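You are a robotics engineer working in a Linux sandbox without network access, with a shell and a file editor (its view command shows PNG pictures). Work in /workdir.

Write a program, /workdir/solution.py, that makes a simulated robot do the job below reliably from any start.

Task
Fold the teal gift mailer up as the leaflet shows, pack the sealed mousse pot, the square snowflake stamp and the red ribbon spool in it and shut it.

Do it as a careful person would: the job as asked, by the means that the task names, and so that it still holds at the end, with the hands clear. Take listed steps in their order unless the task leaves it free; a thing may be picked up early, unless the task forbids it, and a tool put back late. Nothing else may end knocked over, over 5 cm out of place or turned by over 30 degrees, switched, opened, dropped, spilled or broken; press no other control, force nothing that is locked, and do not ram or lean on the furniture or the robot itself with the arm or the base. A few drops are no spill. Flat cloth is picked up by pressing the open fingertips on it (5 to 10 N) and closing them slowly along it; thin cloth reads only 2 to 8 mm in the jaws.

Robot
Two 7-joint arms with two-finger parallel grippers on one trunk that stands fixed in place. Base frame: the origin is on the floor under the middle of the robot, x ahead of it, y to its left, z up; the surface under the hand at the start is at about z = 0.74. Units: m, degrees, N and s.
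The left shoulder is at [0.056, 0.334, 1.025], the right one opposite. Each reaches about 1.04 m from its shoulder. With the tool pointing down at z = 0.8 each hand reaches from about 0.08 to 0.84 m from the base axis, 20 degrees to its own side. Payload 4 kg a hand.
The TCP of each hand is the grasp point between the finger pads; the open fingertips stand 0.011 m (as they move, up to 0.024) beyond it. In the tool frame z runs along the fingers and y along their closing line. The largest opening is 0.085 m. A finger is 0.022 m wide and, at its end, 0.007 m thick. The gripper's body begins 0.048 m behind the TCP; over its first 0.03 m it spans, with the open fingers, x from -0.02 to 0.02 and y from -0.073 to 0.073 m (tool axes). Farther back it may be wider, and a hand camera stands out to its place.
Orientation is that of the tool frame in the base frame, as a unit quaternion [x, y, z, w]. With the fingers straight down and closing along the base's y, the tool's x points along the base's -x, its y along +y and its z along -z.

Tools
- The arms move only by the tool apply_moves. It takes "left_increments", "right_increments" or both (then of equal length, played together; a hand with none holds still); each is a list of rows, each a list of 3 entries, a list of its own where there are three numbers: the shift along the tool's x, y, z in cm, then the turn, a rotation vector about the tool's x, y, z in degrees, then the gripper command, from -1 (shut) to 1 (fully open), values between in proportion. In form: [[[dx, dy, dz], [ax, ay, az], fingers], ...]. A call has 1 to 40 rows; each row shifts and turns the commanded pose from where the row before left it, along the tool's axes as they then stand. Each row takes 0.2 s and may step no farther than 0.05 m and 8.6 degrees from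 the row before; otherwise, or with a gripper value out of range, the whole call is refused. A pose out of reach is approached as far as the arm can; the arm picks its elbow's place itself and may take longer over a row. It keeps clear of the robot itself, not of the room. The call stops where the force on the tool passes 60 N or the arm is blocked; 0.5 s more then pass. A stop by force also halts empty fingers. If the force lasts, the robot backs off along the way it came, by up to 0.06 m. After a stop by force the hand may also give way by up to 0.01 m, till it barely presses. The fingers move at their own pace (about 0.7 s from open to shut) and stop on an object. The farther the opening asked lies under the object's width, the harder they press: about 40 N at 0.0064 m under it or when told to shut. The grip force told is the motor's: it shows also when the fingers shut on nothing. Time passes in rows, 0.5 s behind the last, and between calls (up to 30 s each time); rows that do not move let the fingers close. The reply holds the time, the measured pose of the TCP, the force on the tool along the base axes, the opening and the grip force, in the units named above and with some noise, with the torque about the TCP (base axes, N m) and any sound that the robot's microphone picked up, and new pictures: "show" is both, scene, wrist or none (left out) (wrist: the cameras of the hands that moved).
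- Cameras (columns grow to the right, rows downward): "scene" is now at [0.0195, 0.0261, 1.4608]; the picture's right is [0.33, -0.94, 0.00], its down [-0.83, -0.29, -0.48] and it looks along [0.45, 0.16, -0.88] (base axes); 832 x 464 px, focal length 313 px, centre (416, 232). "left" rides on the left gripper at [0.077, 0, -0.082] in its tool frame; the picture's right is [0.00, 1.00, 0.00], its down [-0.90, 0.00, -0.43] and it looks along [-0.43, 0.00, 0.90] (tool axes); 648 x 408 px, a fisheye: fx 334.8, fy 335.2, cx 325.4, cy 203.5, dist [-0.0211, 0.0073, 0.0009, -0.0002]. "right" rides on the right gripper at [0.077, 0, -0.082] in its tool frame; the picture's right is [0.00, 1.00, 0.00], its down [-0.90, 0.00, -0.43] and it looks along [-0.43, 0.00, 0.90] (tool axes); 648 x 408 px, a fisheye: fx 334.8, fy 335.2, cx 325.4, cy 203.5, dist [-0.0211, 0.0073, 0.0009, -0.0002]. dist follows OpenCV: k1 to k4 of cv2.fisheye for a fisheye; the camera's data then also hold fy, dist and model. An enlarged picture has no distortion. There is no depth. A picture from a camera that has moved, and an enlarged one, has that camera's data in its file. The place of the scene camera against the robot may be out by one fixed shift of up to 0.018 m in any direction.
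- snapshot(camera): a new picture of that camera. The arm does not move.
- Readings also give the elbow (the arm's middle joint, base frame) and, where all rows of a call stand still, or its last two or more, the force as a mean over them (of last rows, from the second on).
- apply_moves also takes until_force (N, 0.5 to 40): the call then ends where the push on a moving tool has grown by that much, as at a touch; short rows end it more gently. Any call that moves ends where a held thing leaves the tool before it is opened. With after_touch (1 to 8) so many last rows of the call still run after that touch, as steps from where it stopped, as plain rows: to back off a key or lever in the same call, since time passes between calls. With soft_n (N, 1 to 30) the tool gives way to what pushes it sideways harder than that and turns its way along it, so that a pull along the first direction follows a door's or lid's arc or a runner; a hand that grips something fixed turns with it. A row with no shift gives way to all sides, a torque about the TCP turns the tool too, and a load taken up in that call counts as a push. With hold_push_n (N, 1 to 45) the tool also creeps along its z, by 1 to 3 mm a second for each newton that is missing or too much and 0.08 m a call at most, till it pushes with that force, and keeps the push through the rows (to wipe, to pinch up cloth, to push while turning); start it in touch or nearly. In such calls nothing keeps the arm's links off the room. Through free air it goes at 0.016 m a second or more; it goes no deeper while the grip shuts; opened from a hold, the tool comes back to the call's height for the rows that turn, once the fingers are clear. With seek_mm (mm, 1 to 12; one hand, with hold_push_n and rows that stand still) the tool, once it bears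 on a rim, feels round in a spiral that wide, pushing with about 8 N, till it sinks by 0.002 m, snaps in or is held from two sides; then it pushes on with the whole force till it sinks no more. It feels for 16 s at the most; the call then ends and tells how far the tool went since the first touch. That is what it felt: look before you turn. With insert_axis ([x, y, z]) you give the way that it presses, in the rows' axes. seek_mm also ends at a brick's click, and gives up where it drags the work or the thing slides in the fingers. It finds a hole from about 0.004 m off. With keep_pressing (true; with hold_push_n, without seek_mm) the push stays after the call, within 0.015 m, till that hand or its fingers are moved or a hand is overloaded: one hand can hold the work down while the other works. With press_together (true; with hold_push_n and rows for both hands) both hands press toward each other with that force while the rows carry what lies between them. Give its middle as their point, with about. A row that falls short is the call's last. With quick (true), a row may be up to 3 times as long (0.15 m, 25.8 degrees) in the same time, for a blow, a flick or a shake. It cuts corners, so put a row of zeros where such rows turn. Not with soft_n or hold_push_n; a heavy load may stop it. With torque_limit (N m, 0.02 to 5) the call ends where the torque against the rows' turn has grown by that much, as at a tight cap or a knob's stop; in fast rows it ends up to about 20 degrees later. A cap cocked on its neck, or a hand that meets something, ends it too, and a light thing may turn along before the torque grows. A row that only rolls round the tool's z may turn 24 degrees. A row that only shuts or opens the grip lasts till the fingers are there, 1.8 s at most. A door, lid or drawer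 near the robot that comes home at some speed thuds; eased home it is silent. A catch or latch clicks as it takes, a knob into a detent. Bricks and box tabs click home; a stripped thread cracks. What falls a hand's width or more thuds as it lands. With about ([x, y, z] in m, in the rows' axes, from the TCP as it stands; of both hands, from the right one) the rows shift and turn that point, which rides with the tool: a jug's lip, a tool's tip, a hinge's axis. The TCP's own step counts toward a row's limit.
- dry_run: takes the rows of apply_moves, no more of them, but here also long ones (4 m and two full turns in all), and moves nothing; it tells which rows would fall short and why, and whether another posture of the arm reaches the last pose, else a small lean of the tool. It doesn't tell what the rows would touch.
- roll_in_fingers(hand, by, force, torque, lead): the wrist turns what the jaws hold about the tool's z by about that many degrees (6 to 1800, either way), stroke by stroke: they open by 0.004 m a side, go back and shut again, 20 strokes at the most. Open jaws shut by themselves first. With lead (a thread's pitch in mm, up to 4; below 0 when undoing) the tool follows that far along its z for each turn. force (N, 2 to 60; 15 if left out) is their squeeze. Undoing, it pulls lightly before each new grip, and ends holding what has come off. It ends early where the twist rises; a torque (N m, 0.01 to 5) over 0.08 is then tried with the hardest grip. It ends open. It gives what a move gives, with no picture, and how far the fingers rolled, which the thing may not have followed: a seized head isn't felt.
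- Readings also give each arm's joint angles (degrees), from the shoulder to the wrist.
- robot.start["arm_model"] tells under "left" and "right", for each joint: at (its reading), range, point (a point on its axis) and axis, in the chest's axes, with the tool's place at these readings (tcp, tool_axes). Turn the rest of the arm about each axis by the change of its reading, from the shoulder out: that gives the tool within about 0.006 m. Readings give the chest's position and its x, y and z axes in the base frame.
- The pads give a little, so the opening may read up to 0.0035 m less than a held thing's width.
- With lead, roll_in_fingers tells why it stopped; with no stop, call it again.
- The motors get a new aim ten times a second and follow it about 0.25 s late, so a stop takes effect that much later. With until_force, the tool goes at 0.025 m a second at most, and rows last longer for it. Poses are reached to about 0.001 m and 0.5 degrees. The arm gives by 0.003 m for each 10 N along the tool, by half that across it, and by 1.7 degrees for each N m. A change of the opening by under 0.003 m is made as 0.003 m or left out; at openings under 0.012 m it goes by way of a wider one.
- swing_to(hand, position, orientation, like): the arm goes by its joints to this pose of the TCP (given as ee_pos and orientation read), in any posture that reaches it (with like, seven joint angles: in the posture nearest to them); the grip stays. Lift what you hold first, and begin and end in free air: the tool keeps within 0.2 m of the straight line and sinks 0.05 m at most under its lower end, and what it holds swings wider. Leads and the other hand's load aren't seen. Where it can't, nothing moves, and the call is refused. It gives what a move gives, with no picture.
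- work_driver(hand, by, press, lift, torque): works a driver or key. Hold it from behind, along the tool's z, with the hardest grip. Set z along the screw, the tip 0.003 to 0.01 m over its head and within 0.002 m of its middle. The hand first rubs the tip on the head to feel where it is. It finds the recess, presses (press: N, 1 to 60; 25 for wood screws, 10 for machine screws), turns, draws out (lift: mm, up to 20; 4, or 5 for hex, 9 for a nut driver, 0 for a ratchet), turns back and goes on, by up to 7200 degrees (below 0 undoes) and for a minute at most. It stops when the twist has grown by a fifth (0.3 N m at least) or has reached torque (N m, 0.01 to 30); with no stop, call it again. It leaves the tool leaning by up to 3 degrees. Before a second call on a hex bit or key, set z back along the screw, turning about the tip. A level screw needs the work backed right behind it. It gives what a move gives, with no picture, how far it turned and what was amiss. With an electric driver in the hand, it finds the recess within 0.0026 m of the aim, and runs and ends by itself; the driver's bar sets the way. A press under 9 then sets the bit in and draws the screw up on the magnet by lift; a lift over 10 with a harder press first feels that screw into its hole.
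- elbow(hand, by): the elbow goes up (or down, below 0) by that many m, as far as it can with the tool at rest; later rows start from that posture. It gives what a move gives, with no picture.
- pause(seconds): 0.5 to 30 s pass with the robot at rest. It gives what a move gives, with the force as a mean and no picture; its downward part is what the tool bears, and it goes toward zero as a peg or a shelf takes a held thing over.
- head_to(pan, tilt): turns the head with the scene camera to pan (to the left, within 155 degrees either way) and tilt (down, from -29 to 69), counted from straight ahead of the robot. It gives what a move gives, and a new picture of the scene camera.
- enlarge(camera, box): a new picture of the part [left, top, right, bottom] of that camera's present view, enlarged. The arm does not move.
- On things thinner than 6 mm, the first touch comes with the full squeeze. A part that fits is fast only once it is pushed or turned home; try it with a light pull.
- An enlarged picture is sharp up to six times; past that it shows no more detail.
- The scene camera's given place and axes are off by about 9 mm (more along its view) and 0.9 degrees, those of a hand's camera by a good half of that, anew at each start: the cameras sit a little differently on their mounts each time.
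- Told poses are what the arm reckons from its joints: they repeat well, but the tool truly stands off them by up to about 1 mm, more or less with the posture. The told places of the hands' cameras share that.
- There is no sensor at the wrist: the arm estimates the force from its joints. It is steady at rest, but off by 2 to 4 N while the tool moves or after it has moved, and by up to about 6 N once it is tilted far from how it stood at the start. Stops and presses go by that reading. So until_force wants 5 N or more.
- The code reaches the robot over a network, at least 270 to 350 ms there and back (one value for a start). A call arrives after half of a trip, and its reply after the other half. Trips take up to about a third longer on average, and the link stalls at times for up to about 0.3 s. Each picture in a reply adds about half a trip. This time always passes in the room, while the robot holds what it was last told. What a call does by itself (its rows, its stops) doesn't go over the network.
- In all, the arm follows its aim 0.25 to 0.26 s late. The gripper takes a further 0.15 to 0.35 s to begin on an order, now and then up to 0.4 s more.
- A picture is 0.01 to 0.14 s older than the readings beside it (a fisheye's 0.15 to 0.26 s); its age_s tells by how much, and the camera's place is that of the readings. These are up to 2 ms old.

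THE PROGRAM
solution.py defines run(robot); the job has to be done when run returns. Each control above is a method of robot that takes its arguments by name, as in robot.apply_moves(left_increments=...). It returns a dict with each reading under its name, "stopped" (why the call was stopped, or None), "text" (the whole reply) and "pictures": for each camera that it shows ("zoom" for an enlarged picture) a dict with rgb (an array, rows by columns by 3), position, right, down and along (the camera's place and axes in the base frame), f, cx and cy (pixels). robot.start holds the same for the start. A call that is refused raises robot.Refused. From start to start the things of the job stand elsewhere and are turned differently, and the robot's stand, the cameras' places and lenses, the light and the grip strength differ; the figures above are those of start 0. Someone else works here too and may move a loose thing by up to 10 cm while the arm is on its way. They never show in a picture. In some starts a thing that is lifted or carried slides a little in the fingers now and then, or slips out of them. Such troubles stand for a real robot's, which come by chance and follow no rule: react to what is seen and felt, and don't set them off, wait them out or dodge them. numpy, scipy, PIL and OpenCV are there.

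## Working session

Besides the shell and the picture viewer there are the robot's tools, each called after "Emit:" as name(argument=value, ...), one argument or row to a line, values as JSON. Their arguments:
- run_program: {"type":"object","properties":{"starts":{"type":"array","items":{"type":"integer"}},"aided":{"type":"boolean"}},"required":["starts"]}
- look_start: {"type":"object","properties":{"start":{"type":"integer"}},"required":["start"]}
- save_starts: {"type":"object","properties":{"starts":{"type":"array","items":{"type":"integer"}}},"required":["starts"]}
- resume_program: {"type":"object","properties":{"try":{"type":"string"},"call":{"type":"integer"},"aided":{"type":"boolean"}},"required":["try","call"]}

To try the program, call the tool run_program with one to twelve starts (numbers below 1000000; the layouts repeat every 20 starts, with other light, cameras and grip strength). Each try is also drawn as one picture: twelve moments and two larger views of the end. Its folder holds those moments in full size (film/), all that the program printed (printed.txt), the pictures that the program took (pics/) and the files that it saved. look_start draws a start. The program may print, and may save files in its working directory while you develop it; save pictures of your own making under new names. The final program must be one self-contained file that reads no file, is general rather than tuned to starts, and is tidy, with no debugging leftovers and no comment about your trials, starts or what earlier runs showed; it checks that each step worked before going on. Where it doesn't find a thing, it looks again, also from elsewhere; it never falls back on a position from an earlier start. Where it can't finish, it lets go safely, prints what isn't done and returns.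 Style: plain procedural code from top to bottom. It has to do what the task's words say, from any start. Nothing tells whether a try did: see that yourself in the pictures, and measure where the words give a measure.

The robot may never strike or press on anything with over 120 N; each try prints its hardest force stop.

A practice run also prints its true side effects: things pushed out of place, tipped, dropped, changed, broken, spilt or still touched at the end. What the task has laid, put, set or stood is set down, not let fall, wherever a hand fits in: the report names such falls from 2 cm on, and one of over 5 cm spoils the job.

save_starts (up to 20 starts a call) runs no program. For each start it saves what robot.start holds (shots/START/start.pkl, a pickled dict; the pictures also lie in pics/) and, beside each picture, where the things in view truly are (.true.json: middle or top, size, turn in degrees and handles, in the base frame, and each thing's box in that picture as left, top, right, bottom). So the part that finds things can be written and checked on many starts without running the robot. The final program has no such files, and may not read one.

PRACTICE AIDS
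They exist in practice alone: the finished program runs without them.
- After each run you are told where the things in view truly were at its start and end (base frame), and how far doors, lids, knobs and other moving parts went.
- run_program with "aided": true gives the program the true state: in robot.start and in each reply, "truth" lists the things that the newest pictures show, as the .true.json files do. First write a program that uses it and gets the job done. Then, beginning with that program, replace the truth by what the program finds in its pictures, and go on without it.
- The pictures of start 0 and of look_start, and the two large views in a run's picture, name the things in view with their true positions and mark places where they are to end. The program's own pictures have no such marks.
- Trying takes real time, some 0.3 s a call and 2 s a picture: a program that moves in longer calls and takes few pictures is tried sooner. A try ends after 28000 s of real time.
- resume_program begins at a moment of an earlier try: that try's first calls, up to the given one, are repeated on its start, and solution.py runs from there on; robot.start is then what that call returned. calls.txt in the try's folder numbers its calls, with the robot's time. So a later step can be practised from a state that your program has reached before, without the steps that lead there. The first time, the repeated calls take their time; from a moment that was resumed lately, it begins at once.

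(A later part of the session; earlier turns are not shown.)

```bash
cd /workdir && sed -n 50,700p solution.py
```

```text
def rz(a):
    return np.array([[cos(a), -sin(a), 0], [sin(a), cos(a), 0], [0, 0, 1]])


def wrapped(angle, period=360):
    return (angle + period / 2) % period - period / 2


def level_grid(xs, ys, height):
    return np.stack(np.meshgrid(xs, ys, [TABLE + height], indexing="ij"), axis=-1)[:, :, 0]


def mirrored(points, sx=1, sy=1):
    return [(x * sx, y * sy) for x, y in points]


def symmetric(right_half):
    return right_half + mirrored(right_half[::-1], -1)


# ---------------------------------------------------------------- the mailer

CARD = 2.5
EAR = [(90, 59.6), (139, 59.6), (142.4, 63.6), (142.4, 96.3), (118, 110.3), (90, 112.5)]
OUTER = [(93.2, -57.6), (151.2, -57.6), (151.2, 57.6), (93.2, 57.6)]
TOP = [(151.2, -53.4), (158, -53.4), (158, 53.4), (151.2, 53.4)]
INNER = [(158, 53.4), (214.4, 50.5), (214.4, 40), (215.7, 39), (215.7, 20), (214.4, 19)]
WING = [(82, 117), (88, 118), (99.5, 124), (112.3, 135.5), (121.6, 148.4), (128.4, 160.5),
        (130.4, 170), (130.4, 199.8), (82, 217.4)]
FRONT = [(90.5, -56.5), (90.5, -114.6), (11.7, -114.6), (10, -108.8), (5.8, -104.7), (0.1, -103.4)]
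TUCK = [(76.8, 224), (76.8, 253), (75.3, 261.3), (70.9, 268.5), (63.5, 273.4), (55, 275)]

# panel: (parent, x and y of its crease, outline), all as in the flat blank
PANELS = {
    "base": (None, (0, 0), symmetric([(93.2, -56.5), (93.2, 56.5)])),
    "front": ("base", (0, -56.5), symmetric(FRONT)),
    "back": ("base", (0, 56.5), symmetric([(90.5, 56.5), (90.5, 114.6)])),
    "lid": ("back", (0, 114.6), symmetric([(82.2, 114.6), (82.2, 224)])),
    "tuck": ("lid", (0, 224), symmetric(TUCK)),
}
for _s, _name in SIDE.items():
    PANELS.update({
        f"{_name} front ear": ("front", (90 * _s, 0), mirrored(EAR, _s, -1)),
        f"{_name} back ear": ("back", (90 * _s, 0), mirrored(EAR, _s)),
        f"{_name} outer": ("base", (93.2 * _s, 0), mirrored(OUTER, _s)),
        f"{_name} top": (f"{_name} outer", (151.2 * _s, 0), mirrored(TOP, _s)),
        f"{_name} inner": (f"{_name} top", (158 * _s, 0),
                           mirrored(INNER + mirrored(INNER[::-1], 1, -1), _s)),
        f"{_name} wing": ("lid", (82 * _s, 0), mirrored(WING, _s)),
    })
FOLDS = [name for name in PANELS if name != "base"]
PLACE = ["x", "y", "yaw"]

# The mailer as last seen: its place in the base frame and the angle of each crease.
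box = dict.fromkeys(PLACE + FOLDS, 0.0)

# Whether each side wall has been rolled inward, and whether its tabs have clicked.
rolled = dict.fromkeys(SIDES, False)
latched = dict.fromkeys(SIDES, False)


def loose_creases():
    """The creases that can still move and that pictures can tell."""
    fixed = [f"{SIDE[side]} {part}" for side in SIDES if latched[side]
             for part in ("outer", "front ear", "back ear")]
    fixed += ["front", "back"] * any(latched.values())
    return [name for name in FOLDS if name not in fixed and not name.endswith(("top", "inner"))]


def panel_frames(state):
    """For each panel, the turn and shift that take it from the flat blank to where it is."""
    frames = {"base": (np.eye(3), np.zeros(3))}
    for name in FOLDS:
        parent, (x, y), _ = PANELS[name]
        turn = ry(-np.sign(x) * state[name]) if x else rx(np.sign(y) * state[name])
        crease = vec(x, y, CARD / 2)
        above, shift = frames[parent]
        frames[name] = (above @ turn, above @ (crease - turn @ crease) + shift)
    return frames


def to_base(points, state=box):
    return np.asarray(points, float) @ rz(state["yaw"]).T + vec(state["x"], state["y"], TABLE)


def to_box(points):
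    return (np.asarray(points, float) - vec(box["x"], box["y"], TABLE)) @ rz(box["yaw"])


def off_place(goal, shift, turn):
    return (np.hypot(goal["x"] - box["x"], goal["y"] - box["y"]) > shift
            or abs(wrapped(goal["yaw"] - box["yaw"])) > turn)


def rim(outline, gap):
    """Points along an outline, with the outward normal at each."""
    corners = np.array(outline, float)
    ahead = np.roll(corners, -1, axis=0)
    sense = np.sign(np.sum(corners[:, 0] * ahead[:, 1] - corners[:, 1] * ahead[:, 0]))
    points, normals = [], []
    for a, b in zip(corners, ahead):
        length = np.linalg.norm(b - a)
        count = int(np.ceil(length / gap))
        points += [a + (b - a) * (i + 0.5) / count for i in range(count)]
        normals += [sense * vec(b[1] - a[1], a[0] - b[0]) / length] * count
    return np.pad(points, ((0, 0), (0, 1))), np.pad(normals, ((0, 0), (0, 1)))


RIMS = {name: rim(panel[2], 4) for name, panel in PANELS.items()}

# The cut edges that face up while the mailer stands open.
UPPER_EDGES = {name: points[normals[:, 1] * np.sign(points[:, 1]) > 0.5] + (0, 0, CARD / 2)
               for name, (points, normals) in RIMS.items() if name.endswith(("front", "ear", "wing"))}


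# ---------------------------------------------------------------- moving the hands

OPEN = 85.3
SHOULDER = {1: vec(56, -334), -1: vec(56, 334)}
WRIST = 330    # from the finger tips back to the wrist joint
DOWN = np.diag([-1.0, 1.0, -1.0])
ALONG = rz(90) @ DOWN                     # fingers down, closing along x, camera at the front
ACROSS = {1: DOWN, -1: rz(180) @ DOWN}    # fingers down, closing along y, camera on the inner side
TIP_PROFILE = [(4, 0), (6.5, 2.5), (13, 7)]    # half thickness of the shut fingers, and how far up
TIP = np.array([(x, sign * y, -up) for x in (-11, 11) for sign in SIDES for y, up in TIP_PROFILE])

# The middle of the finger tips and the tool's axes, in the mailer's frame, and the opening.
Pose = namedtuple("Pose", "tip axes gap")

robot = None
readings = {}
aims = {}    # for each hand, the place and axes of the TCP as last commanded, in the base frame
gaps = {}    # and its opening
sounds = []


def call(tool, **arguments):
    reply = getattr(robot, tool)(**arguments)
    readings.update(reply)
    sounds.extend(re.findall(r"\w+", " ".join(re.findall("heard:(.*)", reply["text"]))))
    return reply


def reading(side, name):
    return np.asarray(readings[f"{SIDE[side]}_{name}"], float)


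def measured(side):
    return reading(side, "ee_pos") * 1000, Rotation.from_quat(reading(side, "orientation")).as_matrix()


def beyond_tcp(gap):
    """The finger tips swing forward as they close."""
    return np.sqrt(57.5 ** 2 - (37 - (OPEN - gap) / 2) ** 2) - 33


def tcp_of(pose):
    axes = rz(box["yaw"]) @ pose.axes
    return to_base(pose.tip) - axes[:, 2] * beyond_tcp(pose.gap), axes


def present(side):
    place, axes = aims[side]
    return Pose(to_box(place + axes[:, 2] * beyond_tcp(gaps[side])), rz(-box["yaw"]) @ axes, gaps[side])


def moved(pose, x=0, y=0, z=0):
    return pose._replace(tip=pose.tip + (x, y, z))


def inward(side, angle):
    """Fingers down, the camera turned from the front toward the inner side, which draws the elbow in."""
    return rz(-side * angle) @ ALONG


def backed(pose, distance):
    return pose._replace(tip=pose.tip - pose.axes[:, 2] * distance)


def opened(pose, gap):
    return pose._replace(gap=min(gap, OPEN))


def turned(pose, turn, about):
    return Pose(about + turn @ (pose.tip - about), turn @ pose.axes, pose.gap)


def carried(pose, state):
    """Where a pose goes if it rides along while the mailer moves to the place in state."""
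    return Pose(to_box(to_base(pose.tip, state)), rz(state["yaw"] - box["yaw"]) @ pose.axes, pose.gap)


def touching(point, normal, axes):
    """The shut fingers, resting on the face through this point."""
    return Pose(vec(*point) + vec(*normal) * (-TIP @ axes.T @ normal).max(), axes, 0)


def behind(panel, x, y, axes, angles):
    """The shut fingers against the outside of a panel, with some creases at the given angles."""
    turn, shift = panel_frames({**box, **angles})[panel]
    return touching(turn @ (x, y, 0) + shift, -turn[:, 2], axes)


def difference(a, b):
    return b[0] - a[0], Rotation.from_matrix(a[1].T @ b[1]).as_rotvec(degrees=True)


def subdivided(stations, step, turn):
    """Evenly spaced poses of the hands from their aims through the stations."""
    path, last = [], aims
    for station in stations:
        changes = {side: difference(last[side], station[side]) for side in station}
        count = max(1, *(int(np.ceil(max(np.linalg.norm(shift) / step, np.linalg.norm(spin) / turn)))
                         for shift, spin in changes.values()))
        for share in np.arange(1, count + 1) / count:
            path.append({side: (last[side][0] + shift * share, last[side][1]
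                                @ Rotation.from_rotvec(spin * share, degrees=True).as_matrix())
                         for side, (shift, spin) in changes.items()})
        last = station
    return path


def rows_for(side, path):
    rows, last = [], aims[side]
    for station in path:
        shift, spin = difference(last, station[side])
        rows.append([(shift @ last[1] / 10).tolist(), spin.tolist(), gaps[side] / OPEN * 2 - 1])
        last = station[side]
    return rows


def astray(side):
    shift, spin = difference(measured(side), aims[side])
    give = np.linalg.norm(reading(side, "force")) / 1.1
    return np.linalg.norm(shift) > 4 + give or np.linalg.norm(spin) > 6


def move(ways, step=40, turn=8, holding=False, **options):
    """Take each hand through its poses, with the opening of its last one.

    step and turn are the most that a hand does in one row. With holding, losing what the
    fingers hold breaks the motion off.
    """
    ways = {side: [way] if isinstance(way, Pose) else way for side, way in ways.items()}
    gaps.update({side: float(np.clip(way[-1].gap, 0, OPEN)) for side, way in ways.items()})
    stations = [{side: tcp_of(way[min(i, len(way) - 1)]) for side, way in ways.items()}
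                for i in range(max(map(len, ways.values())))]
    setbacks = 0
    while stations:
        if 1 in ways and reading(1, "elbow")[1] < -0.37:    # a wall may stand close on the right
            call("elbow", hand="right", by=0.1)
        path = subdivided(stations, step, turn)
        part, stations = path[:40], path[40:]
        rows = {f"{SIDE[side]}_increments": rows_for(side, part) for side in ways}
        stopped = call("apply_moves", **rows, **options)["stopped"]
        aims.update(part[-1])
        short = [side for side in ways if stopped or astray(side)]
        aims.update({side: measured(side) for side in short})
        if stopped and (holding or "left the tool" not in stopped):
            raise Interrupted(stopped)
        if short:
            setbacks += 1
            row = re.search(r"row (\d+)", stopped or "")
            stations = path[min(int(row[1]), len(part)) - 1 if row else len(part) - 1:]
        if setbacks > 3:
            raise Interrupted("a hand does not get to its place")


def wait(seconds):
    call("pause", seconds=seconds)


def withdraw():
    """Let go, and take each hand back along its fingers and then up."""
    aims.update({side: measured(side) for side in SIDES})
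    low = [side for side in SIDES if present(side).tip[2] < 260]
    loose = {side: opened(present(side), gaps[side] + 20) for side in low}
    clear = {side: backed(pose, 70) for side, pose in loose.items()}
    for ways in (loose, clear, {side: moved(pose, z=60) for side, pose in clear.items()}):
        if ways:
            with suppress(Interrupted):
                move(ways, step=20)


# ---------------------------------------------------------------- pictures

# How each hand's camera sits off its told place: a turn and a shift in its own axes.
mounts = {side: np.zeros(6) for side in SIDES}


def disc(radius):
    return cv2.getStructuringElement(cv2.MORPH_ELLIPSE, (2 * radius + 1,) * 2)


def view_of(side, picture):
    """A picture with its colours judged against the table's; cuts marks the card's brown edges."""
    rgb = picture["rgb"].astype(np.float32)
    light = rgb.mean(axis=2)
    grey = np.ptp(rgb, axis=2) < 0.25 * light
    grey &= light >= np.percentile(light[grey], 60)
    rgb *= 200 / np.median(rgb[grey], axis=0)
    red, green, blue = cv2.split(cv2.GaussianBlur(rgb, (0, 0), 0.8))
    tint = (green + blue) / 2 - red
    teal = (tint > 0.25 * green) & (tint > 9)
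    table = (green > 70) & (np.abs(tint) < 0.12 * green) & (np.abs(green - blue) < 0.1 * green)
    around = cv2.morphologyEx(tint, cv2.MORPH_CLOSE, disc(5))
    cuts = cv2.GaussianBlur(np.clip((around - tint) / np.maximum(around, 15) - 0.3, 0, 1), (0, 0), 1.5)
    return dict(picture, side=side, rgb=rgb, tint=tint, teal=teal, table=table, cuts=cuts)


def camera_of(view, mount=None):
    mount = mounts[view["side"]] if mount is None else mount
    axes = np.column_stack([view["right"], view["down"], view["along"]])
    turn = Rotation.from_rotvec(mount[:3], degrees=True).as_matrix()
    return np.asarray(view["position"]) * 1000 + axes @ mount[3:], axes @ turn


def project(view, points, mount=None):
    """The column and row at which the fisheye shows these points of the base frame."""
    position, axes = camera_of(view, mount)
    ray = (points - position) @ axes
    radius = np.hypot(ray[..., 0], ray[..., 1]) + 1e-9
    angle = np.minimum(np.arctan2(radius, ray[..., 2]), 1.5)
    bent = angle * np.polyval([*view["dist"][::-1], 1], angle ** 2)
    return (ray[..., :2] * (bent / radius)[..., None] * (view["f"], view["fy"])
            + (view["cx"] - 0.5, view["cy"] - 0.5))


def sample(image, pixels):
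    return map_coordinates(image, [pixels[..., 1], pixels[..., 0]], output=float, order=1)


def draw(shape, polygons):
    mask = np.zeros(shape, np.uint8)
    for polygon in polygons:
        cv2.fillPoly(mask, [np.round(polygon * 8).astype(np.int32)], 1, shift=3)
    return mask


def on_panels(state, points):
    """Points given by panel, as in the flat blank, in the base frame."""
    frames = panel_frames(state)
    return to_base(np.vstack([p @ frames[name][0].T + frames[name][1]
                              for name, p in points.items()]), state)


def silhouettes(views, state):
    points = {name: RIMS[name][0] + (0, 0, CARD / 2) for name in PANELS}
    ends = np.cumsum([len(p) for p in points.values()])[:-1]
    placed = on_panels(state, points)
    return [draw(view["teal"].shape, np.split(project(view, placed), ends)) for view in views]


def find_edges(view, state, reach):
    """Where the mailer's outline should stand against the table, the edge that the picture shows.

    Returns the points of the model by panel, the edge's pixel and normal for each of them, and
    the number of places at which the picture could have shown an edge.
    """
    frames = panel_frames(state)
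    eye = (camera_of(view)[0] - to_base((0, 0, 0), state)) @ rz(state["yaw"])
    points, out, along = {}, {}, {}
    for name, (turn, shift) in frames.items():
        spots, normals = RIMS[name]
        points[name] = spots + (0, 0, CARD * ((eye - shift) @ turn[:, 2] > 0))
        out[name] = points[name] + normals
        along[name] = points[name] + np.cross(normals, (0, 0, 1))
    pixels, out, along = (project(view, on_panels(state, p)) for p in (points, out, along))
    normal = (along - pixels)[:, ::-1] * (1, -1)
    normal *= np.sign(np.sum(normal * (out - pixels), axis=1))[:, None]
    normal /= np.linalg.norm(normal, axis=1)[:, None] + 1e-9

    def across(image, start, steps):
        return sample(image, start[:, None] + normal[:, None] * np.asarray(steps)[:, None])

    shape = silhouettes([view], state)[0]
    usable = (across(shape, pixels, (2.5, 4, 6)).max(axis=1) < 0.3) & (
        across(shape, pixels, (-2, -3.5)).min(axis=1) > 0.7)
    usable &= across(view["teal"] | view["table"], pixels, (-4, 5)).min(axis=1) > 0.5
    steps = np.arange(-reach - 4, reach + 5)
    teal, table = (across(view[kind], pixels, steps) > 0.5 for kind in ("teal", "table"))
    leaves = teal[:, 2:-6] & teal[:, 3:-5] & ~teal[:, 4:-4] & table[:, 8:]
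    nearest = np.where(leaves, np.abs(steps[4:-4]), 999).argmin(axis=1)
    pixels = pixels + normal * (steps[4:-4][nearest] - 0.5)[:, None]
    tint = across(view["tint"], pixels, np.arange(-3.5, 3.6, 0.5))
    inside, outside = tint[:, :2].mean(axis=1), tint[:, -2:].mean(axis=1)
    share = np.clip((tint - outside[:, None]) / np.maximum(inside - outside, 1)[:, None], 0, 1)
    pixels = pixels + normal * (share.sum(axis=1) * 0.5 - 3.75)[:, None]
    found = usable & leaves.any(axis=1)
    ends = np.cumsum([len(p) for p in points.values()])[:-1]
    points = {name: p[keep] for (name, p), keep in zip(points.items(), np.split(found, ends))}
    return points, pixels[found], normal[found], usable.sum()


def fit_edges(views, state, spread, calibrate=False):
    """Move the model onto the edges in the views; spread tells how far each value may be off.

    Returns the new state and the share of the outline that then lies on an edge.
    """
    keys, sides = list(spread), list(SIDES) if calibrate else []
    first = np.r_[[state[key] for key in keys], np.zeros(6 * len(sides))]
    scale = np.r_[list(spread.values()), np.tile([0.6] * 3 + [5] * 3, len(sides))]
    values = np.r_[first[:len(keys)], *(mounts[side] for side in sides)]

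    def unpack(numbers):
        return (dict(state, **dict(zip(keys, numbers))),
                {**mounts, **dict(zip(sides, numbers[len(keys):].reshape(-1, 6)))})

    def misfit(numbers, edges):
        trial, seats = unpack(numbers)
        return np.concatenate([
            np.sum((project(view, on_panels(trial, points), seats[view["side"]]) - pixels)
                   * normal, axis=1) for view, (points, pixels, normal, _) in zip(views, edges)])

    for reach in (16, 12, 8, 5, 3, 3):
        edges = [find_edges(view, unpack(values)[0], reach) for view in views]
        error = misfit(values, edges)
        slope = np.column_stack([(misfit(values + 0.01 * step, edges) - error) / 0.01
                                 for step in np.eye(len(values))]) * scale
        change = np.zeros(len(values))
        for _ in range(5):
            weight = 0.3 / (1 + ((error + slope @ change) / (reach / 4)) ** 2)
            change = -np.linalg.solve((slope.T * weight) @ slope + np.eye(len(values)),
                                      slope.T @ (weight * error) + (values - first) / scale)
        values = values + change * scale
        mounts.update(unpack(values)[1])
    close = np.sum(np.abs(misfit(values, edges)) < (1.5 if calibrate else 2.5))
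    return unpack(values)[0], close / max(sum(edge[3] for edge in edges), 40)


def overlap(views, state):
    """How well the model covers what is teal, leaves the table bare and follows the cut edges."""
    tops = on_panels(state, UPPER_EDGES)
    return sum(float(view["evidence"][shape > 0].sum()) + 25 * sample(view["cuts"], project(view, tops)).sum()
               for view, shape in zip(views, silhouettes(views, state)))


def scanned(views, state, choices):
    """The state with the best of several sets of values; in doubt, creases stay as they were."""
    return max((dict(state, **choice) for choice in choices),
               key=lambda trial: overlap(views, trial) - 3 * sum(abs(trial[key] - box[key]) for key in FOLDS))


# ---------------------------------------------------------------- the table and what is on it

POT, STAMP, SPOOL = "mousse pot", "snowflake stamp", "ribbon spool"
WIDTHS = {POT: 46, STAMP: 40, SPOOL: 44}
CELL, FINE = 5, 1.5    # cell sizes for the map of the table and for finding items
GRID = level_grid(np.arange(100.0, 1100, CELL), np.arange(-700.0, 950, CELL), 0)

# The table's front edge, and points of whatever else is teal.
room = {"edge": 0.0, "clutter": np.zeros((0, 3))}

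# An item's middle and the direction of its longest side, in the base frame, and if it lies on its side.
Item = namedtuple("Item", "middle turn lying")
items = {}


def photo(side):
    """A picture from a hand that rests in free air, where it also shows best how it follows its aim."""
    picture = call("snapshot", camera=SIDE[side])["pictures"][SIDE[side]]
    aims[side] = measured(side)
    return with_evidence(view_of(side, picture))


def with_evidence(view):
    """Mark each pixel as mailer (1), table (-1) or neither; other teal things count as neither."""
    spots = np.round(project(view, room["clutter"])).astype(int)
    spots = spots[np.all((spots >= 0) & (spots < view["teal"].shape[::-1]), axis=1)]
    hidden = np.zeros(view["teal"].shape, np.uint8)
    hidden[spots[:, 1], spots[:, 0]] = 1
    clear = cv2.dilate(hidden, disc(8)) == 0
    teal, table = view["teal"] & clear, view["table"] & clear
    return dict(view, teal=teal, table=table, evidence=teal.astype(np.int8) - table)


def from_above(views, kind):
    """The cells of the grid that any view shows to be of this kind."""
    return np.any([sample(view[kind], project(view, GRID)) > 0.5 for view in views], axis=0)


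def footprint(state, origin, shape):
    points = on_panels(state, {name: RIMS[name][0] for name in PANELS})
    ends = np.cumsum([len(RIMS[name][0]) for name in PANELS])[:-1]
    return draw(shape, np.split((points[:, 1::-1] - origin[1::-1]) / CELL, ends))


def find_blank(views):
    """Search the whole table for the flat blank; returns its state and how well it fits."""
    evidence = from_above(views, "teal").astype(np.float32) - from_above(views, "table")
    best = (-np.inf, None)
    for yaw in range(-180, 180, 5):
        state = dict(dict.fromkeys(box, 0.0), yaw=yaw)
        shape = footprint(state, vec(-320, -320), (129, 129))
        kernel = 1.5 * shape - 0.5 * cv2.dilate(shape, disc(5))
        score = cv2.filter2D(evidence, -1, kernel, borderType=cv2.BORDER_CONSTANT)
        x, y, _ = GRID[np.unravel_index(score.argmax(), score.shape)]
        best = max(best, (score.max(), dict(state, x=x, y=y)), key=lambda pair: pair[0])
    return fit_edges(views, best[1], {"x": 20, "y": 20, "yaw": 5}, calibrate=True)


def map_room(views):
    """Note the table's front edge, and whatever else is teal."""
    blank = cv2.dilate(footprint(box, GRID[0, 0], GRID.shape[:2]), disc(3)) > 0
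    table, teal = from_above(views, "table"), from_above(views, "teal")
    free = ~blank & ~teal & (np.abs(GRID[..., 1] - 120) < 500)
    bare = np.sum(table & free, axis=1) > 0.7 * np.sum(free, axis=1)
    row = int((box["x"] - GRID[0, 0, 0]) / CELL)
    while row > 0 and bare[row - 1]:
        row -= 1
    room["edge"] = GRID[row, 0, 0]
    teal = cv2.morphologyEx((teal & ~blank).astype(np.uint8), cv2.MORPH_OPEN, disc(1)) > 0
    room["clutter"] = np.vstack([GRID[teal], GRID[teal & ~table] + (0, 0, 50)])


def local_mean(image, size):
    return cv2.blur(image, (int(size / FINE) | 1,) * 2)


def item_colours(rgb, on_table):
    """For each item, where a picture has its colours."""
    red, green, blue = cv2.split(rgb)
    warm = (red > 45) & (green > 0.72 * red) & (green < 0.96 * red)
    deep = (red > 45) & (green < 0.6 * red)
    wood = warm & (blue >= 0.58 * red) & (blue < 0.86 * red)
    rubber = deep & (blue < 0.9 * green)
    masks = {POT: warm & (blue < 0.58 * red), STAMP: wood | rubber, SPOOL: deep & ~rubber}
    return {name: cv2.morphologyEx(np.float32(mask & on_table), cv2.MORPH_OPEN, disc(1))
            for name, mask in masks.items()}


def white_discs(light):
    """Discs of the spool's size that are lighter than all round them, as its underside is."""
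    def ring(radius):
        shifts = [np.rint(vec(cos(a), sin(a)) * radius / FINE).astype(int) for a in range(0, 360, 30)]
        return np.array([np.roll(local_mean(light, 3), shift, (0, 1)) for shift in shifts])

    within, without = ring(19), ring(26)
    middles = (((within - without).min(axis=0) > 3) & (without.max(axis=0) > 0)
               & (within.min(axis=0) > 0.9 * light))
    return cv2.dilate(np.float32(middles), disc(12))


def find_item(view, name, around, radius):
    """An item, if the view shows it within radius of a place; its turn holds only as seen from above."""
    steps = np.arange(-radius - 75, radius + 75, FINE)
    grid = level_grid(around[0] + steps, around[1] + steps, 18)
    rgb = cv2.remap(view["rgb"], project(view, grid).astype(np.float32), None, cv2.INTER_LINEAR)
    colours = item_colours(rgb, grid[..., 0] > room["edge"] + 15)
    own, others = colours[name], sum(colours.values()) - colours[name]
    if name == SPOOL and radius < 200 and local_mean(own, 44).max() < 0.28:
        own = np.maximum(own, white_discs(rgb[..., 2]))
    score = local_mean(own, 44) - 0.7 * local_mean(others, 44) - 1.2 * local_mean(own, 130)
    score[np.hypot(*np.meshgrid(steps, steps)) > radius] = 0
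    if score.max() < 0.12:
        return None
    distance = np.linalg.norm(grid - grid[np.unravel_index(score.argmax(), score.shape)], axis=2)
    blob = (own + (name == STAMP) * colours[POT] > 0) & (distance < 42)
    parts = cv2.connectedComponents(cv2.dilate(blob.astype(np.uint8), disc(2)))[1]
    blob &= np.isin(parts, parts[blob & (own > 0) & (distance < 30)])
    hull = cv2.convexHull(np.argwhere(blob).astype(np.int32))[:, 0]
    shape = draw(blob.shape, [hull[:, ::-1]]) > 0
    if not 500 < shape.sum() * FINE ** 2 < 4000:
        return None
    _, (length, width), turn = cv2.minAreaRect(hull)
    lying = max(length, width) > 1.35 * min(length, width)
    return Item(grid[shape].mean(axis=0), turn + 90 * (width > length), lying)


def note_items(views, names=WIDTHS):
    """Take each item's place from the view that shows it most nearly from above."""
    around = (box["x"], box["y"] - 80)
    for name in names:
        sights = [(find_item(view, name, around, 480), camera_of(view)[0]) for view in views]
        sights = [(np.linalg.norm((found.middle - eye)[:2]), found) for found, eye in sights if found]
        if sights:
            items[name] = min(sights, key=lambda sight: sight[0])[1]


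# ---------------------------------------------------------------- looking

POSTURE = {1: [10, 33, -20, 82, 10, 75, 148], -1: [-20, 33, -50, 82, 24, 78, 148]}

doubted = {}    # the mailer's place when a close look last disagreed with it


def lookout(side):
    return Pose(vec(side * 175, 40, 270), ry(side * 25) @ rx(-10) @ inward(side, 25), OPEN)


def parked(side, gap=0):
    return Pose(vec(side * 210, -40, 130), ry(side * 15) @ inward(side, 35), gap)


def overhead(side, x, y, tilt=0):
    return Pose(vec(side * x, y, 290), rx(tilt) @ inward(side, 10), OPEN)


def take_posture(side, pose):
    place, axes = tcp_of(pose)
    with suppress(robot.Refused):
        call("swing_to", hand=SIDE[side], position=(place / 1000).tolist(),
             orientation=Rotation.from_matrix(axes).as_quat().tolist(), like=POSTURE[side])
    aims[side] = measured(side)


def survey():
    """Find the blank, the items and the table's edge."""
    box.update(x=500, y=130, yaw=-90)    # until the blank is found, this frame only places the cameras
    for side in (-1, 1):
        take_posture(side, overhead(side, 220, 0))
    for x in (220, 350, 160):
        views = []
        for y, tilt in ((-60, -25), (40, 8)):
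            move({side: overhead(side, x, y, tilt) for side in SIDES})
            views += [photo(side) for side in SIDES]
        state, share = find_blank(views)
        if share > 0.7:
            box.update(state)
            map_room(views)
            note_items(views)
            return
    raise Unfinished("the flat mailer was not found")


def locate(views, changed=()):
    """Update the mailer from these views; the changed creases may stand at any angle."""
    state = dict(box)
    for wide in (False, True):
        if wide:
            shifts = range(-132, 133, 22)
            state = scanned(views, box, [{"x": box["x"] + x, "y": box["y"] + y, "yaw": box["yaw"] + a}
                                         for x in shifts for y in shifts for a in (-40, -20, 0, 20, 40)])
        for size, span in ((8, 130), (3, 13), (1, 5)):
            for key in PLACE:
                state = scanned(views, state, [{key: state[key] + size * i / (2 if key == "yaw" else 1)}
                                               for i in (0, -1, 1, -2, 2, -3, 3)])
            for key in changed:
                angles = state[key] + np.arange(-span, span + 1, min(size, 4))
                state = scanned(views, state, [{key: a} for a in angles if -5 < a < 135])
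        spread = {**dict.fromkeys(FOLDS, 1.5), **dict.fromkeys(changed, 3), "x": 10, "y": 10, "yaw": 4}
        state, share = fit_edges(views, state, spread)
        if share > 0.7:
            box.update(state)
            return True
    return False


def look(expected=None):
    """Measure the mailer with both hand cameras; expected gives the creases that were worked on."""
```

Emit:
run_program(
  starts=[22,27,32,33,34,36,37,39,23,20,28,31],
)

```text
start 22: the program ran to its end; ended at 678 s after 312 calls; force stops 0; side effects: none; picture: runs/060_start22/film.png
truly, at the start (base frame, m): teal gift mailer middle [0.398, 0.167, 0.741], turned -51.0 degrees; sealed mousse pot middle [0.337, -0.079, 0.752], turned -86.0 degrees; teal gift mailer inside top [0.401, 0.169, 0.743], turned -51.0 degrees; square snowflake stamp middle [0.409, -0.091, 0.752], turned -59.0 degrees; red ribbon spool middle [0.493, -0.096, 0.751], turned -105.0 degrees; teal gift mailer right inner wall middle [0.514, 0.021, 0.741], turned to 0.0 degrees (shut 90.0, open 0.0); teal gift mailer lid middle [0.53, 0.272, 0.741], turned to -0.0 degrees (shut 90.0, open 0.0); teal gift mailer left lid wing middle [0.467, 0.354, 0.741], turned to 0.0 degrees (shut 90.0, open 0.0); teal gift mailer right wall top middle [0.495, 0.045, 0.741], turned to 0.0 degrees (shut 90.0, open 0.0); teal gift mailer back wall middle [0.465, 0.22, 0.741], turned to -0.0 degrees (shut 90.0, open 0.0); teal gift mailer tuck flap middle [0.593, 0.322, 0.741], turned to -0.0 degrees (shut 90.0, open 0.0); teal gift mailer left back ear middle [0.392, 0.309, 0.741], turned to 0.0 degrees (shut 90.0, open 0.0); teal gift mailer right front ear middle [0.404, 0.024, 0.741], turned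 to -0.0 degrees (shut 90.0, open 0.0); teal gift mailer right outer wall middle [0.474, 0.071, 0.741], turned to -0.0 degrees (shut 90.0, open 0.0); teal gift mailer right lid wing middle [0.596, 0.192, 0.741], turned to 0.0 degrees (shut 90.0, open 0.0); teal gift mailer right back ear middle [0.535, 0.129, 0.741], turned to 0.0 degrees (shut 90.0, open 0.0)
truly, at the end (base frame, m): teal gift mailer left wall top middle [0.534, 0.239, 0.8], turned to 80.8 degrees (shut 90.0, open 0.0); teal gift mailer right wall top middle [0.534, 0.058, 0.8], turned to 84.0 degrees (shut 90.0, open 0.0); teal gift mailer left lid wing middle [0.535, 0.231, 0.776], turned to 89.0 degrees (shut 90.0, open 0.0); teal gift mailer right lid wing middle [0.535, 0.066, 0.776], turned to 89.0 degrees (shut 90.0, open 0.0); teal gift mailer left outer wall middle [0.534, 0.242, 0.771], turned to 89.6 degrees (shut 90.0, open 0.0); teal gift mailer right outer wall middle [0.534, 0.055, 0.771], turned to 89.5 degrees (shut 90.0, open 0.0); teal gift mailer left inner wall middle [0.534, 0.235, 0.772], turned to 98.4 degrees (shut 90.0, open 0.0); teal gift mailer right inner wall middle [0.534, 0.062, 0.772], turned to 95.3 degrees (shut 90.0, open 0.0); teal gift mailer lid middle [0.535, 0.149, 0.797], turned to 91.3 degrees (shut 90.0, open 0.0); teal gift mailer back wall middle [0.59, 0.149, 0.771], turned to 91.1 degrees (shut 90.0, open 0.0); teal gift mailer front wall middle [0.478, 0.149, 0.77], turned to 89.3 degrees (shut 90.0, open 0.0); mailer leaflet middle [0.83, 0.18, 0.873], turned -90.0 degrees; snowflake t-shirt middle [0.583, 0.68, 0.772], its own corners (two of the hem, then the upper outer ends) [[0.504, 0.675, 0.741], [0.576, 0.683, 0.741], [0.632, 0.581, 0.741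], [0.528, 0.756, 0.741]], the middle of its top edge [0.667, 0.657, 0.745], 20% lying open
truly, parts that move: teal gift mailer right inner wall turns from 90 (shut) to 0 (open) degrees: 0 at the start, 0 to 120 on the way, 95.3 at the end; teal gift mailer lid turns from 90 (shut) to 0 (open) degrees: -0 at the start, -4.7 to 91.3 on the way, 91.3 at the end; teal gift mailer left lid wing turns from 90 (shut) to 0 (open) degrees: 0 at the start, 0 to 152.9 on the way, 89 at the end; teal gift mailer right wall top turns from 90 (shut) to 0 (open) degrees: 0 at the start, 0 to 85.4 on the way, 84 at the end; teal gift mailer back wall turns from 90 (shut) to 0 (open) degrees: -0 at the start, -0 to 91.9 on the way, 91.1 at the end; teal gift mailer tuck flap turns from 90 (shut) to 0 (open) degrees: -0 at the start, -0 to 131.4 on the way, 88.3 at the end; teal gift mailer left back ear turns from 90 (shut) to 0 (open) degrees: 0 at the start, -1 to 159.7 on the way, 89.5 at the end; teal gift mailer right front ear turns from 90 (shut) to 0 (open) degrees: -0 at the start, -12.7 to 155.6 on the way, 89.5 at the end

start 27: the program ran to its end; ended at 685 s after 304 calls; force stops 0; side effects: none; picture: runs/060_start27/film.png
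truly, at the start (base frame, m): teal gift mailer middle [0.424, 0.186, 0.741], turned -78.0 degrees; sealed mousse pot middle [0.374, -0.161, 0.752], turned -96.0 degrees; teal gift mailer inside top [0.428, 0.187, 0.743], turned -78.0 degrees; square snowflake stamp middle [0.442, -0.17, 0.752], turned -80.0 degrees; red ribbon spool middle [0.557, -0.13, 0.751], turned -77.0 degrees; teal gift mailer left back ear middle [0.482, 0.316, 0.741], turned to 0.0 degrees (shut 90.0, open 0.0); teal gift mailer back wall middle [0.508, 0.204, 0.741], turned to -0.0 degrees (shut 90.0, open 0.0); teal gift mailer left outer wall middle [0.398, 0.306, 0.741], turned to -0.0 degrees (shut 90.0, open 0.0); teal gift mailer left wall top middle [0.392, 0.337, 0.741], turned to 0.0 degrees (shut 90.0, open 0.0); teal gift mailer left lid wing middle [0.569, 0.323, 0.741], turned to 0.0 degrees (shut 90.0, open 0.0); teal gift mailer lid middle [0.59, 0.222, 0.741], turned to -0.0 degrees (shut 90.0, open 0.0); teal gift mailer left inner wall middle [0.385, 0.368, 0.741], turned to 0.0 degrees (shut 90.0, open 0.0); teal gift mailer left front ear middle [0.318, 0.28, 0.741], turned to -0.0 degrees (shut 90.0, open 0.0); teal gift mailer front wall middle [0.341, 0.168, 0.741], turned to 0.0 degrees (shut 90.0, open 0.0); teal gift mailer right back ear middle [0.531, 0.091, 0.741], turned to 0.0 degrees (shut 90.0, open 0.0); teal gift mailer tuck flap middle [0.668, 0.238, 0.741], turned to -0.0 degrees (shut 90.0, open 0.0)
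truly, at the end (base frame, m): teal gift mailer left wall top middle [0.547, 0.239, 0.8], turned to 80.9 degrees (shut 90.0, open 0.0); teal gift mailer right wall top middle [0.533, 0.059, 0.8], turned to 83.9 degrees (shut 90.0, open 0.0); teal gift mailer left lid wing middle [0.547, 0.231, 0.776], turned to 89.0 degrees (shut 90.0, open 0.0); teal gift mailer left outer wall middle [0.547, 0.242, 0.771], turned to 89.6 degrees (shut 90.0, open 0.0); teal gift mailer right lid wing middle [0.534, 0.067, 0.776], turned to 89.0 degrees (shut 90.0, open 0.0); teal gift mailer left inner wall middle [0.547, 0.235, 0.772], turned to 98.3 degrees (shut 90.0, open 0.0); teal gift mailer right outer wall middle [0.533, 0.056, 0.771], turned to 89.5 degrees (shut 90.0, open 0.0); teal gift mailer right inner wall middle [0.533, 0.063, 0.772], turned to 95.4 degrees (shut 90.0, open 0.0); teal gift mailer lid middle [0.541, 0.149, 0.797], turned to 91.3 degrees (shut 90.0, open 0.0); teal gift mailer back wall middle [0.596, 0.145, 0.771], turned to 91.1 degrees (shut 90.0, open 0.0); teal gift mailer tuck flap middle [0.487, 0.153, 0.769], turned to 88.2 degrees (shut 90.0, open 0.0); teal gift mailer front wall middle [0.484, 0.153, 0.77], turned to 89.3 degrees (shut 90.0, open 0.0); snowflake t-shirt middle [0.633, 0.629, 0.772], its own corners (two of the hem, then the upper outer ends) [[0.554, 0.625, 0.741], [0.626, 0.633, 0.741], [0.682, 0.531, 0.741], [0.578, 0.706, 0.741]], the middle of its top edge [0.717, 0.606, 0.745], 20% lying open; mailer leaflet middle [0.883, 0.14, 0.873], turned -92.0 degrees
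truly, parts that move: teal gift mailer left back ear turns from 90 (shut) to 0 (open) degrees: 0 at the start, -1 to 158 on the way, 89.5 at the end; teal gift mailer back wall turns from 90 (shut) to 0 (open) degrees: -0 at the start, -0 to 91.9 on the way, 91.1 at the end; teal gift mailer left outer wall turns from 90 (shut) to 0 (open) degrees: -0 at the start, -0 to 90.5 on the way, 89.6 at the end; teal gift mailer left wall top turns from 90 (shut) to 0 (open) degrees: 0 at the start, 0 to 99.2 on the way, 80.9 at the end; teal gift mailer left lid wing turns from 90 (shut) to 0 (open) degrees: 0 at the start, 0 to 152.8 on the way, 89 at the end; teal gift mailer lid turns from 90 (shut) to 0 (open) degrees: -0 at the start, -4.4 to 91.3 on the way, 91.3 at the end; teal gift mailer left inner wall turns from 90 (shut) to 0 (open) degrees: 0 at the start, 0 to 106.5 on the way, 98.3 at the end; teal gift mailer left front ear turns from 90 (shut) to 0 (open) degrees: -0 at the start, -7.4 to 160.6 on the way, 89.5 at the end

start 32: the program ran to its end; ended at 689 s after 308 calls; force stops 0; side effects: none; picture: runs/060_start32/film.png
truly, at the start (base frame, m): teal gift mailer middle [0.478, 0.118, 0.741], turned -38.0 degrees; sealed mousse pot middle [0.327, -0.16, 0.752], turned -65.0 degrees; teal gift mailer inside top [0.48, 0.121, 0.743], turned -38.0 degrees; square snowflake stamp middle [0.433, -0.162, 0.752], turned -69.0 degrees; red ribbon spool middle [0.527, -0.169, 0.751], turned -114.0 degrees; teal gift mailer left outer wall middle [0.381, 0.193, 0.741], turned to -0.0 degrees (shut 90.0, open 0.0); teal gift mailer left wall top middle [0.355, 0.213, 0.741], turned to 0.0 degrees (shut 90.0, open 0.0);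 teal gift mailer left back ear middle [0.438, 0.255, 0.741], turned to 0.0 degrees (shut 90.0, open 0.0); teal gift mailer back wall middle [0.53, 0.186, 0.741], turned to -0.0 degrees (shut 90.0, open 0.0); teal gift mailer left front ear middle [0.335, 0.121, 0.741], turned to -0.0 degrees (shut 90.0, open 0.0); teal gift mailer front wall middle [0.426, 0.05, 0.741], turned to 0.0 degrees (shut 90.0, open 0.0); teal gift mailer left inner wall middle [0.33, 0.232, 0.741], turned to 0.0 degrees (shut 90.0, open 0.0); teal gift mailer right front ear middle [0.517, -0.019, 0.741], turned to -0.0 degrees (shut 90.0, open 0.0); teal gift mailer left lid wing middle [0.5, 0.316, 0.741], turned to 0.0 degrees (shut 90.0, open 0.0); teal gift mailer lid middle [0.581, 0.252, 0.741], turned to -0.0 degrees (shut 90.0, open 0.0); teal gift mailer right outer wall middle [0.575, 0.043, 0.741], turned to -0.0 degrees (shut 90.0, open 0.0)
truly, at the end (base frame, m): teal gift mailer left wall top middle [0.54, 0.211, 0.8], turned to 81.2 degrees (shut 90.0, open 0.0); teal gift mailer right wall top middle [0.528, 0.031, 0.8], turned to 85.6 degrees (shut 90.0, open 0.0); teal gift mailer left lid wing middle [0.54, 0.203, 0.776], turned to 89.4 degrees (shut 90.0, open 0.0); teal gift mailer left outer wall middle [0.54, 0.214, 0.771], turned to 89.6 degrees (shut 90.0, open 0.0); teal gift mailer left inner wall middle [0.539, 0.207, 0.772], turned to 98.0 degrees (shut 90.0, open 0.0); teal gift mailer right lid wing middle [0.529, 0.039, 0.776], turned to 89.0 degrees (shut 90.0, open 0.0); teal gift mailer right outer wall middle [0.528, 0.028, 0.771], turned to 89.5 degrees (shut 90.0, open 0.0); teal gift mailer right inner wall middle [0.529, 0.035, 0.772], turned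 to 93.7 degrees (shut 90.0, open 0.0); teal gift mailer lid middle [0.534, 0.121, 0.797], turned to 91.2 degrees (shut 90.0, open 0.0); teal gift mailer back wall middle [0.59, 0.117, 0.771], turned to 91.2 degrees (shut 90.0, open 0.0); teal gift mailer front wall middle [0.477, 0.124, 0.77], turned to 89.2 degrees (shut 90.0, open 0.0); mailer leaflet middle [0.88, 0.13, 0.873], turned -90.0 degrees; snowflake t-shirt middle [0.633, 0.63, 0.772], its own corners (two of the hem, then the upper outer ends) [[0.554, 0.625, 0.741], [0.626, 0.633, 0.741], [0.682, 0.531, 0.741], [0.578, 0.706, 0.741]], the middle of its top edge [0.717, 0.607, 0.745], 20% lying open
truly, parts that move: teal gift mailer left outer wall turns from 90 (shut) to 0 (open) degrees: -0 at the start, -0 to 90 on the way, 89.6 at the end; teal gift mailer left wall top turns from 90 (shut) to 0 (open) degrees: 0 at the start, 0 to 98.6 on the way, 81.2 at the end; teal gift mailer left back ear turns from 90 (shut) to 0 (open) degrees: 0 at the start, -1 to 159.4 on the way, 89.5 at the end; teal gift mailer back wall turns from 90 (shut) to 0 (open) degrees: -0 at the start, -0 to 91.8 on the way, 91.2 at the end; teal gift mailer left front ear turns from 90 (shut) to 0 (open) degrees: -0 at the start, -8.6 to 161.7 on the way, 89.5 at the end; teal gift mailer front wall turns from 90 (shut) to 0 (open) degrees: 0 at the start, 0 to 138.9 on the way, 89.2 at the end; teal gift mailer left inner wall turns from 90 (shut) to 0 (open) degrees: 0 at the start, 0 to 110 on the way, 98 at the end; teal gift mailer right front ear turns from 90 (shut) to 0 (open) degrees: -0 at the start, -8.6 to 156.8 on the way, 89.5 at the end

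start 33: the program ran to its end; ended at 700 s after 326 calls; force stops 0; side effects: none; picture: runs/060_start33/film.png
truly, at the start (base frame, m): teal gift mailer middle [0.546, 0.172, 0.741], turned -111.0 degrees; sealed mousse pot middle [0.402, -0.159, 0.752], turned -93.0 degrees; teal gift mailer inside top [0.549, 0.17, 0.743], turned -111.0 degrees; square snowflake stamp middle [0.515, -0.174, 0.752], turned -53.0 degrees; red ribbon spool middle [0.616, -0.179, 0.751], turned -95.0 degrees; teal gift mailer front wall middle [0.466, 0.202, 0.741], turned to 0.0 degrees (shut 90.0, open 0.0); teal gift mailer left front ear middle [0.507, 0.309, 0.741], turned to -0.0 degrees (shut 90.0, open 0.0); teal gift mailer left outer wall middle [0.589, 0.286, 0.741], turned to -0.0 degrees (shut 90.0, open 0.0); teal gift mailer left wall top middle [0.6, 0.317, 0.741], turned to 0.0 degrees (shut 90.0, open 0.0); teal gift mailer right front ear middle [0.427, 0.094, 0.741], turned to -0.0 degrees (shut 90.0, open 0.0); teal gift mailer left inner wall middle [0.611, 0.347, 0.741], turned to 0.0 degrees (shut 90.0, open 0.0); teal gift mailer back wall middle [0.626, 0.142, 0.741], turned to -0.0 degrees (shut 90.0, open 0.0); teal gift mailer left back ear middle [0.665, 0.25, 0.741], turned to 0.0 degrees (shut 90.0, open 0.0); teal gift mailer right outer wall middle [0.503, 0.057, 0.741], turned to -0.0 degrees (shut 90.0, open 0.0); teal gift mailer right inner wall middle [0.48, -0.003, 0.741], turned to 0.0 degrees (shut 90.0, open 0.0); teal gift mailer right wall top middle [0.491, 0.027, 0.741], turned to 0.0 degrees (shut 90.0, open 0.0)
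truly, at the end (base frame, m): teal gift mailer left wall top middle [0.533, 0.222, 0.8], turned to 81.4 degrees (shut 90.0, open 0.0); teal gift mailer right wall top middle [0.534, 0.041, 0.8], turned to 85.0 degrees (shut 90.0, open 0.0); teal gift mailer left lid wing middle [0.534, 0.214, 0.776], turned to 89.0 degrees (shut 90.0, open 0.0); teal gift mailer right lid wing middle [0.535, 0.049, 0.776], turned to 89.0 degrees (shut 90.0, open 0.0); teal gift mailer left outer wall middle [0.533, 0.225, 0.771], turned to 89.6 degrees (shut 90.0, open 0.0); teal gift mailer right outer wall middle [0.534, 0.038, 0.771], turned to 89.5 degrees (shut 90.0, open 0.0); teal gift mailer left inner wall middle [0.533, 0.218, 0.772], turned to 97.8 degrees (shut 90.0, open 0.0); teal gift mailer right inner wall middle [0.534, 0.045, 0.772], turned to 94.3 degrees (shut 90.0, open 0.0); teal gift mailer lid middle [0.534, 0.132, 0.797], turned to 91.2 degrees (shut 90.0, open 0.0); teal gift mailer back wall middle [0.59, 0.132, 0.771], turned to 91.2 degrees (shut 90.0, open 0.0); teal gift mailer front wall middle [0.477, 0.131, 0.77], turned to 89.3 degrees (shut 90.0, open 0.0); snowflake t-shirt middle [0.683, 0.63, 0.772], its own corners (two of the hem, then the upper outer ends) [[0.604, 0.625, 0.741], [0.676, 0.633, 0.741], [0.732, 0.531, 0.741], [0.628, 0.706, 0.741]], the middle of its top edge [0.767, 0.607, 0.745], 20% lying open; mailer leaflet middle [0.93, 0.167, 0.873], turned -96.0 degrees
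truly, parts that move: teal gift mailer front wall turns from 90 (shut) to 0 (open) degrees: 0 at the start, 0 to 138.9 on the way, 89.3 at the end; teal gift mailer left front ear turns from 90 (shut) to 0 (open) degrees: -0 at the start, -8.6 to 162.1 on the way, 89.5 at the end; teal gift mailer left outer wall turns from 90 (shut) to 0 (open) degrees: -0 at the start, -0 to 90.5 on the way, 89.6 at the end; teal gift mailer left wall top turns from 90 (shut) to 0 (open) degrees: 0 at the start, 0 to 99.3 on the way, 81.4 at the end; teal gift mailer right front ear turns from 90 (shut) to 0 (open) degrees: -0 at the start, -8.6 to 154.5 on the way, 89.5 at the end; teal gift mailer left inner wall turns from 90 (shut) to 0 (open) degrees: 0 at the start, 0 to 107.6 on the way, 97.8 at the end; teal gift mailer back wall turns from 90 (shut) to 0 (open) degrees: -0 at the start, -0 to 91.6 on the way, 91.2 at the end; teal gift mailer left back ear turns from 90 (shut) to 0 (open) degrees: 0 at the start, -1 to 158.2 on the way, 89.5 at the end

start 34: the program ran to its end; ended at 769 s after 351 calls; force stops 0; side effects: none; picture: runs/060_start34/film.png
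truly, at the start (base frame, m): teal gift mailer middle [0.602, 0.146, 0.741], turned 7.0 degrees; sealed mousse pot middle [0.437, -0.157, 0.752], turned -85.0 degrees; teal gift mailer inside top [0.601, 0.15, 0.743], turned 7.0 degrees; square snowflake stamp middle [0.551, -0.127, 0.752], turned -81.0 degrees; red ribbon spool middle [0.651, -0.16, 0.751], turned -94.0 degrees; teal gift mailer left back ear middle [0.477, 0.215, 0.741], turned to 0.0 degrees (shut 90.0, open 0.0); teal gift mailer left lid wing middle [0.478, 0.302, 0.741], turned to 0.0 degrees (shut 90.0, open 0.0); teal gift mailer back wall middle [0.591, 0.231, 0.741], turned to -0.0 degrees (shut 90.0, open 0.0); teal gift mailer left outer wall middle [0.48, 0.13, 0.741], turned to -0.0 degrees (shut 90.0, open 0.0); teal gift mailer left wall top middle [0.448, 0.126, 0.741], turned to 0.0 degrees (shut 90.0, open 0.0); teal gift mailer lid middle [0.58, 0.314, 0.741], turned to -0.0 degrees (shut 90.0, open 0.0); teal gift mailer left inner wall middle [0.417, 0.122, 0.741], turned to 0.0 degrees (shut 90.0, open 0.0); teal gift mailer tuck flap middle [0.57, 0.394, 0.741], turned to -0.0 degrees (shut 90.0, open 0.0); teal gift mailer left front ear middle [0.498, 0.048, 0.741], turned to -0.0 degrees (shut 90.0, open 0.0); teal gift mailer front wall middle [0.613, 0.061, 0.741], turned to 0.0 degrees (shut 90.0, open 0.0); teal gift mailer right back ear middle [0.705, 0.244, 0.741], turned to 0.0 degrees (shut 90.0, open 0.0)
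truly, at the end (base frame, m): teal gift mailer left wall top middle [0.542, 0.241, 0.8], turned to 83.7 degrees (shut 90.0, open 0.0); teal gift mailer right wall top middle [0.54, 0.061, 0.8], turned to 83.0 degrees (shut 90.0, open 0.0); teal gift mailer left lid wing middle [0.542, 0.233, 0.776], turned to 90.1 degrees (shut 90.0, open 0.0); teal gift mailer right lid wing middle [0.54, 0.069, 0.776], turned to 89.0 degrees (shut 90.0, open 0.0); teal gift mailer left outer wall middle [0.542, 0.244, 0.771], turned to 89.6 degrees (shut 90.0, open 0.0); teal gift mailer right outer wall middle [0.54, 0.057, 0.771], turned to 89.6 degrees (shut 90.0, open 0.0); teal gift mailer left inner wall middle [0.542, 0.237, 0.772], turned to 95.6 degrees (shut 90.0, open 0.0); teal gift mailer right inner wall middle [0.54, 0.064, 0.772], turned to 96.2 degrees (shut 90.0, open 0.0); teal gift mailer lid middle [0.541, 0.151, 0.797], turned to 91.2 degrees (shut 90.0, open 0.0); teal gift mailer back wall middle [0.597, 0.15, 0.771], turned to 91.2 degrees (shut 90.0, open 0.0); teal gift mailer front wall middle [0.484, 0.152, 0.77], turned to 89.3 degrees (shut 90.0, open 0.0); snowflake t-shirt middle [0.733, 0.63, 0.772], its own corners (two of the hem, then the upper outer ends) [[0.654, 0.625, 0.741], [0.726, 0.633, 0.741], [0.782, 0.531, 0.741], [0.678, 0.706, 0.741]], the middle of its top edge [0.817, 0.607, 0.745], 20% lying open
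truly, parts that move: teal gift mailer left back ear turns from 90 (shut) to 0 (open) degrees: 0 at the start, -1 to 159.2 on the way, 89.5 at the end; teal gift mailer left lid wing turns from 90 (shut) to 0 (open) degrees: 0 at the start, 0 to 155 on the way, 90.1 at the end; teal gift mailer back wall turns from 90 (shut) to 0 (open) degrees: -0 at the start, -0 to 91.8 on the way, 91.2 at the end; teal gift mailer left outer wall turns from 90 (shut) to 0 (open) degrees: -0 at the start, -0 to 90.5 on the way, 89.6 at the end; teal gift mailer left wall top turns from 90 (shut) to 0 (open) degrees: 0 at the start, 0 to 99.1 on the way, 83.7 at the end; teal gift mailer lid turns from 90 (shut) to 0 (open) degrees: -0 at the start, -5.1 to 91.2 on the way, 91.2 at the end; teal gift mailer left inner wall turns from 90 (shut) to 0 (open) degrees: 0 at the start, 0 to 109.5 on the way, 95.6 at the end; teal gift mailer tuck flap turns from 90 (shut) to 0 (open) degrees: -0 at the start, -0 to 130.8 on the way, 88.3 at the end
Starting anew on packing the mousse pot: stopped in row 3 (right hand): the held thing left the tool; the commanded pose is now the measured one

start 36: the program ran to its end; ended at 706 s after 325 calls; force stops 0; side effects: none; picture: runs/060_start36/film.png
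truly, at the start (base frame, m): teal gift mailer middle [0.406, 0.155, 0.741], turned -37.0 degrees; sealed mousse pot middle [0.303, -0.138, 0.752], turned -86.0 degrees; teal gift mailer inside top [0.408, 0.158, 0.743], turned -37.0 degrees; square snowflake stamp middle [0.42, -0.102, 0.752], turned -69.0 degrees; red ribbon spool middle [0.49, -0.114, 0.751], turned -101.0 degrees; teal gift mailer back wall middle [0.457, 0.224, 0.741], turned to -0.0 degrees (shut 90.0, open 0.0); teal gift mailer right front ear middle [0.447, 0.019, 0.741], turned to -0.0 degrees (shut 90.0, open 0.0); teal gift mailer front wall middle [0.355, 0.087, 0.741], turned to 0.0 degrees (shut 90.0, open 0.0); teal gift mailer right outer wall middle [0.504, 0.082, 0.741], turned to -0.0 degrees (shut 90.0, open 0.0); teal gift mailer right back ear middle [0.548, 0.154, 0.741], turned to 0.0 degrees (shut 90.0, open 0.0); teal gift mailer left outer wall middle [0.307, 0.228, 0.741], turned to -0.0 degrees (shut 90.0, open 0.0); teal gift mailer left back ear middle [0.364, 0.291, 0.741], turned to 0.0 degrees (shut 90.0, open 0.0); teal gift mailer lid middle [0.507, 0.291, 0.741], turned to -0.0 degrees (shut 90.0, open 0.0); teal gift mailer right wall top middle [0.53, 0.063, 0.741], turned to 0.0 degrees (shut 90.0, open 0.0); teal gift mailer left wall top middle [0.281, 0.248, 0.741], turned to 0.0 degrees (shut 90.0, open 0.0); teal gift mailer left front ear middle [0.263, 0.156, 0.741], turned to -0.0 degrees (shut 90.0, open 0.0)
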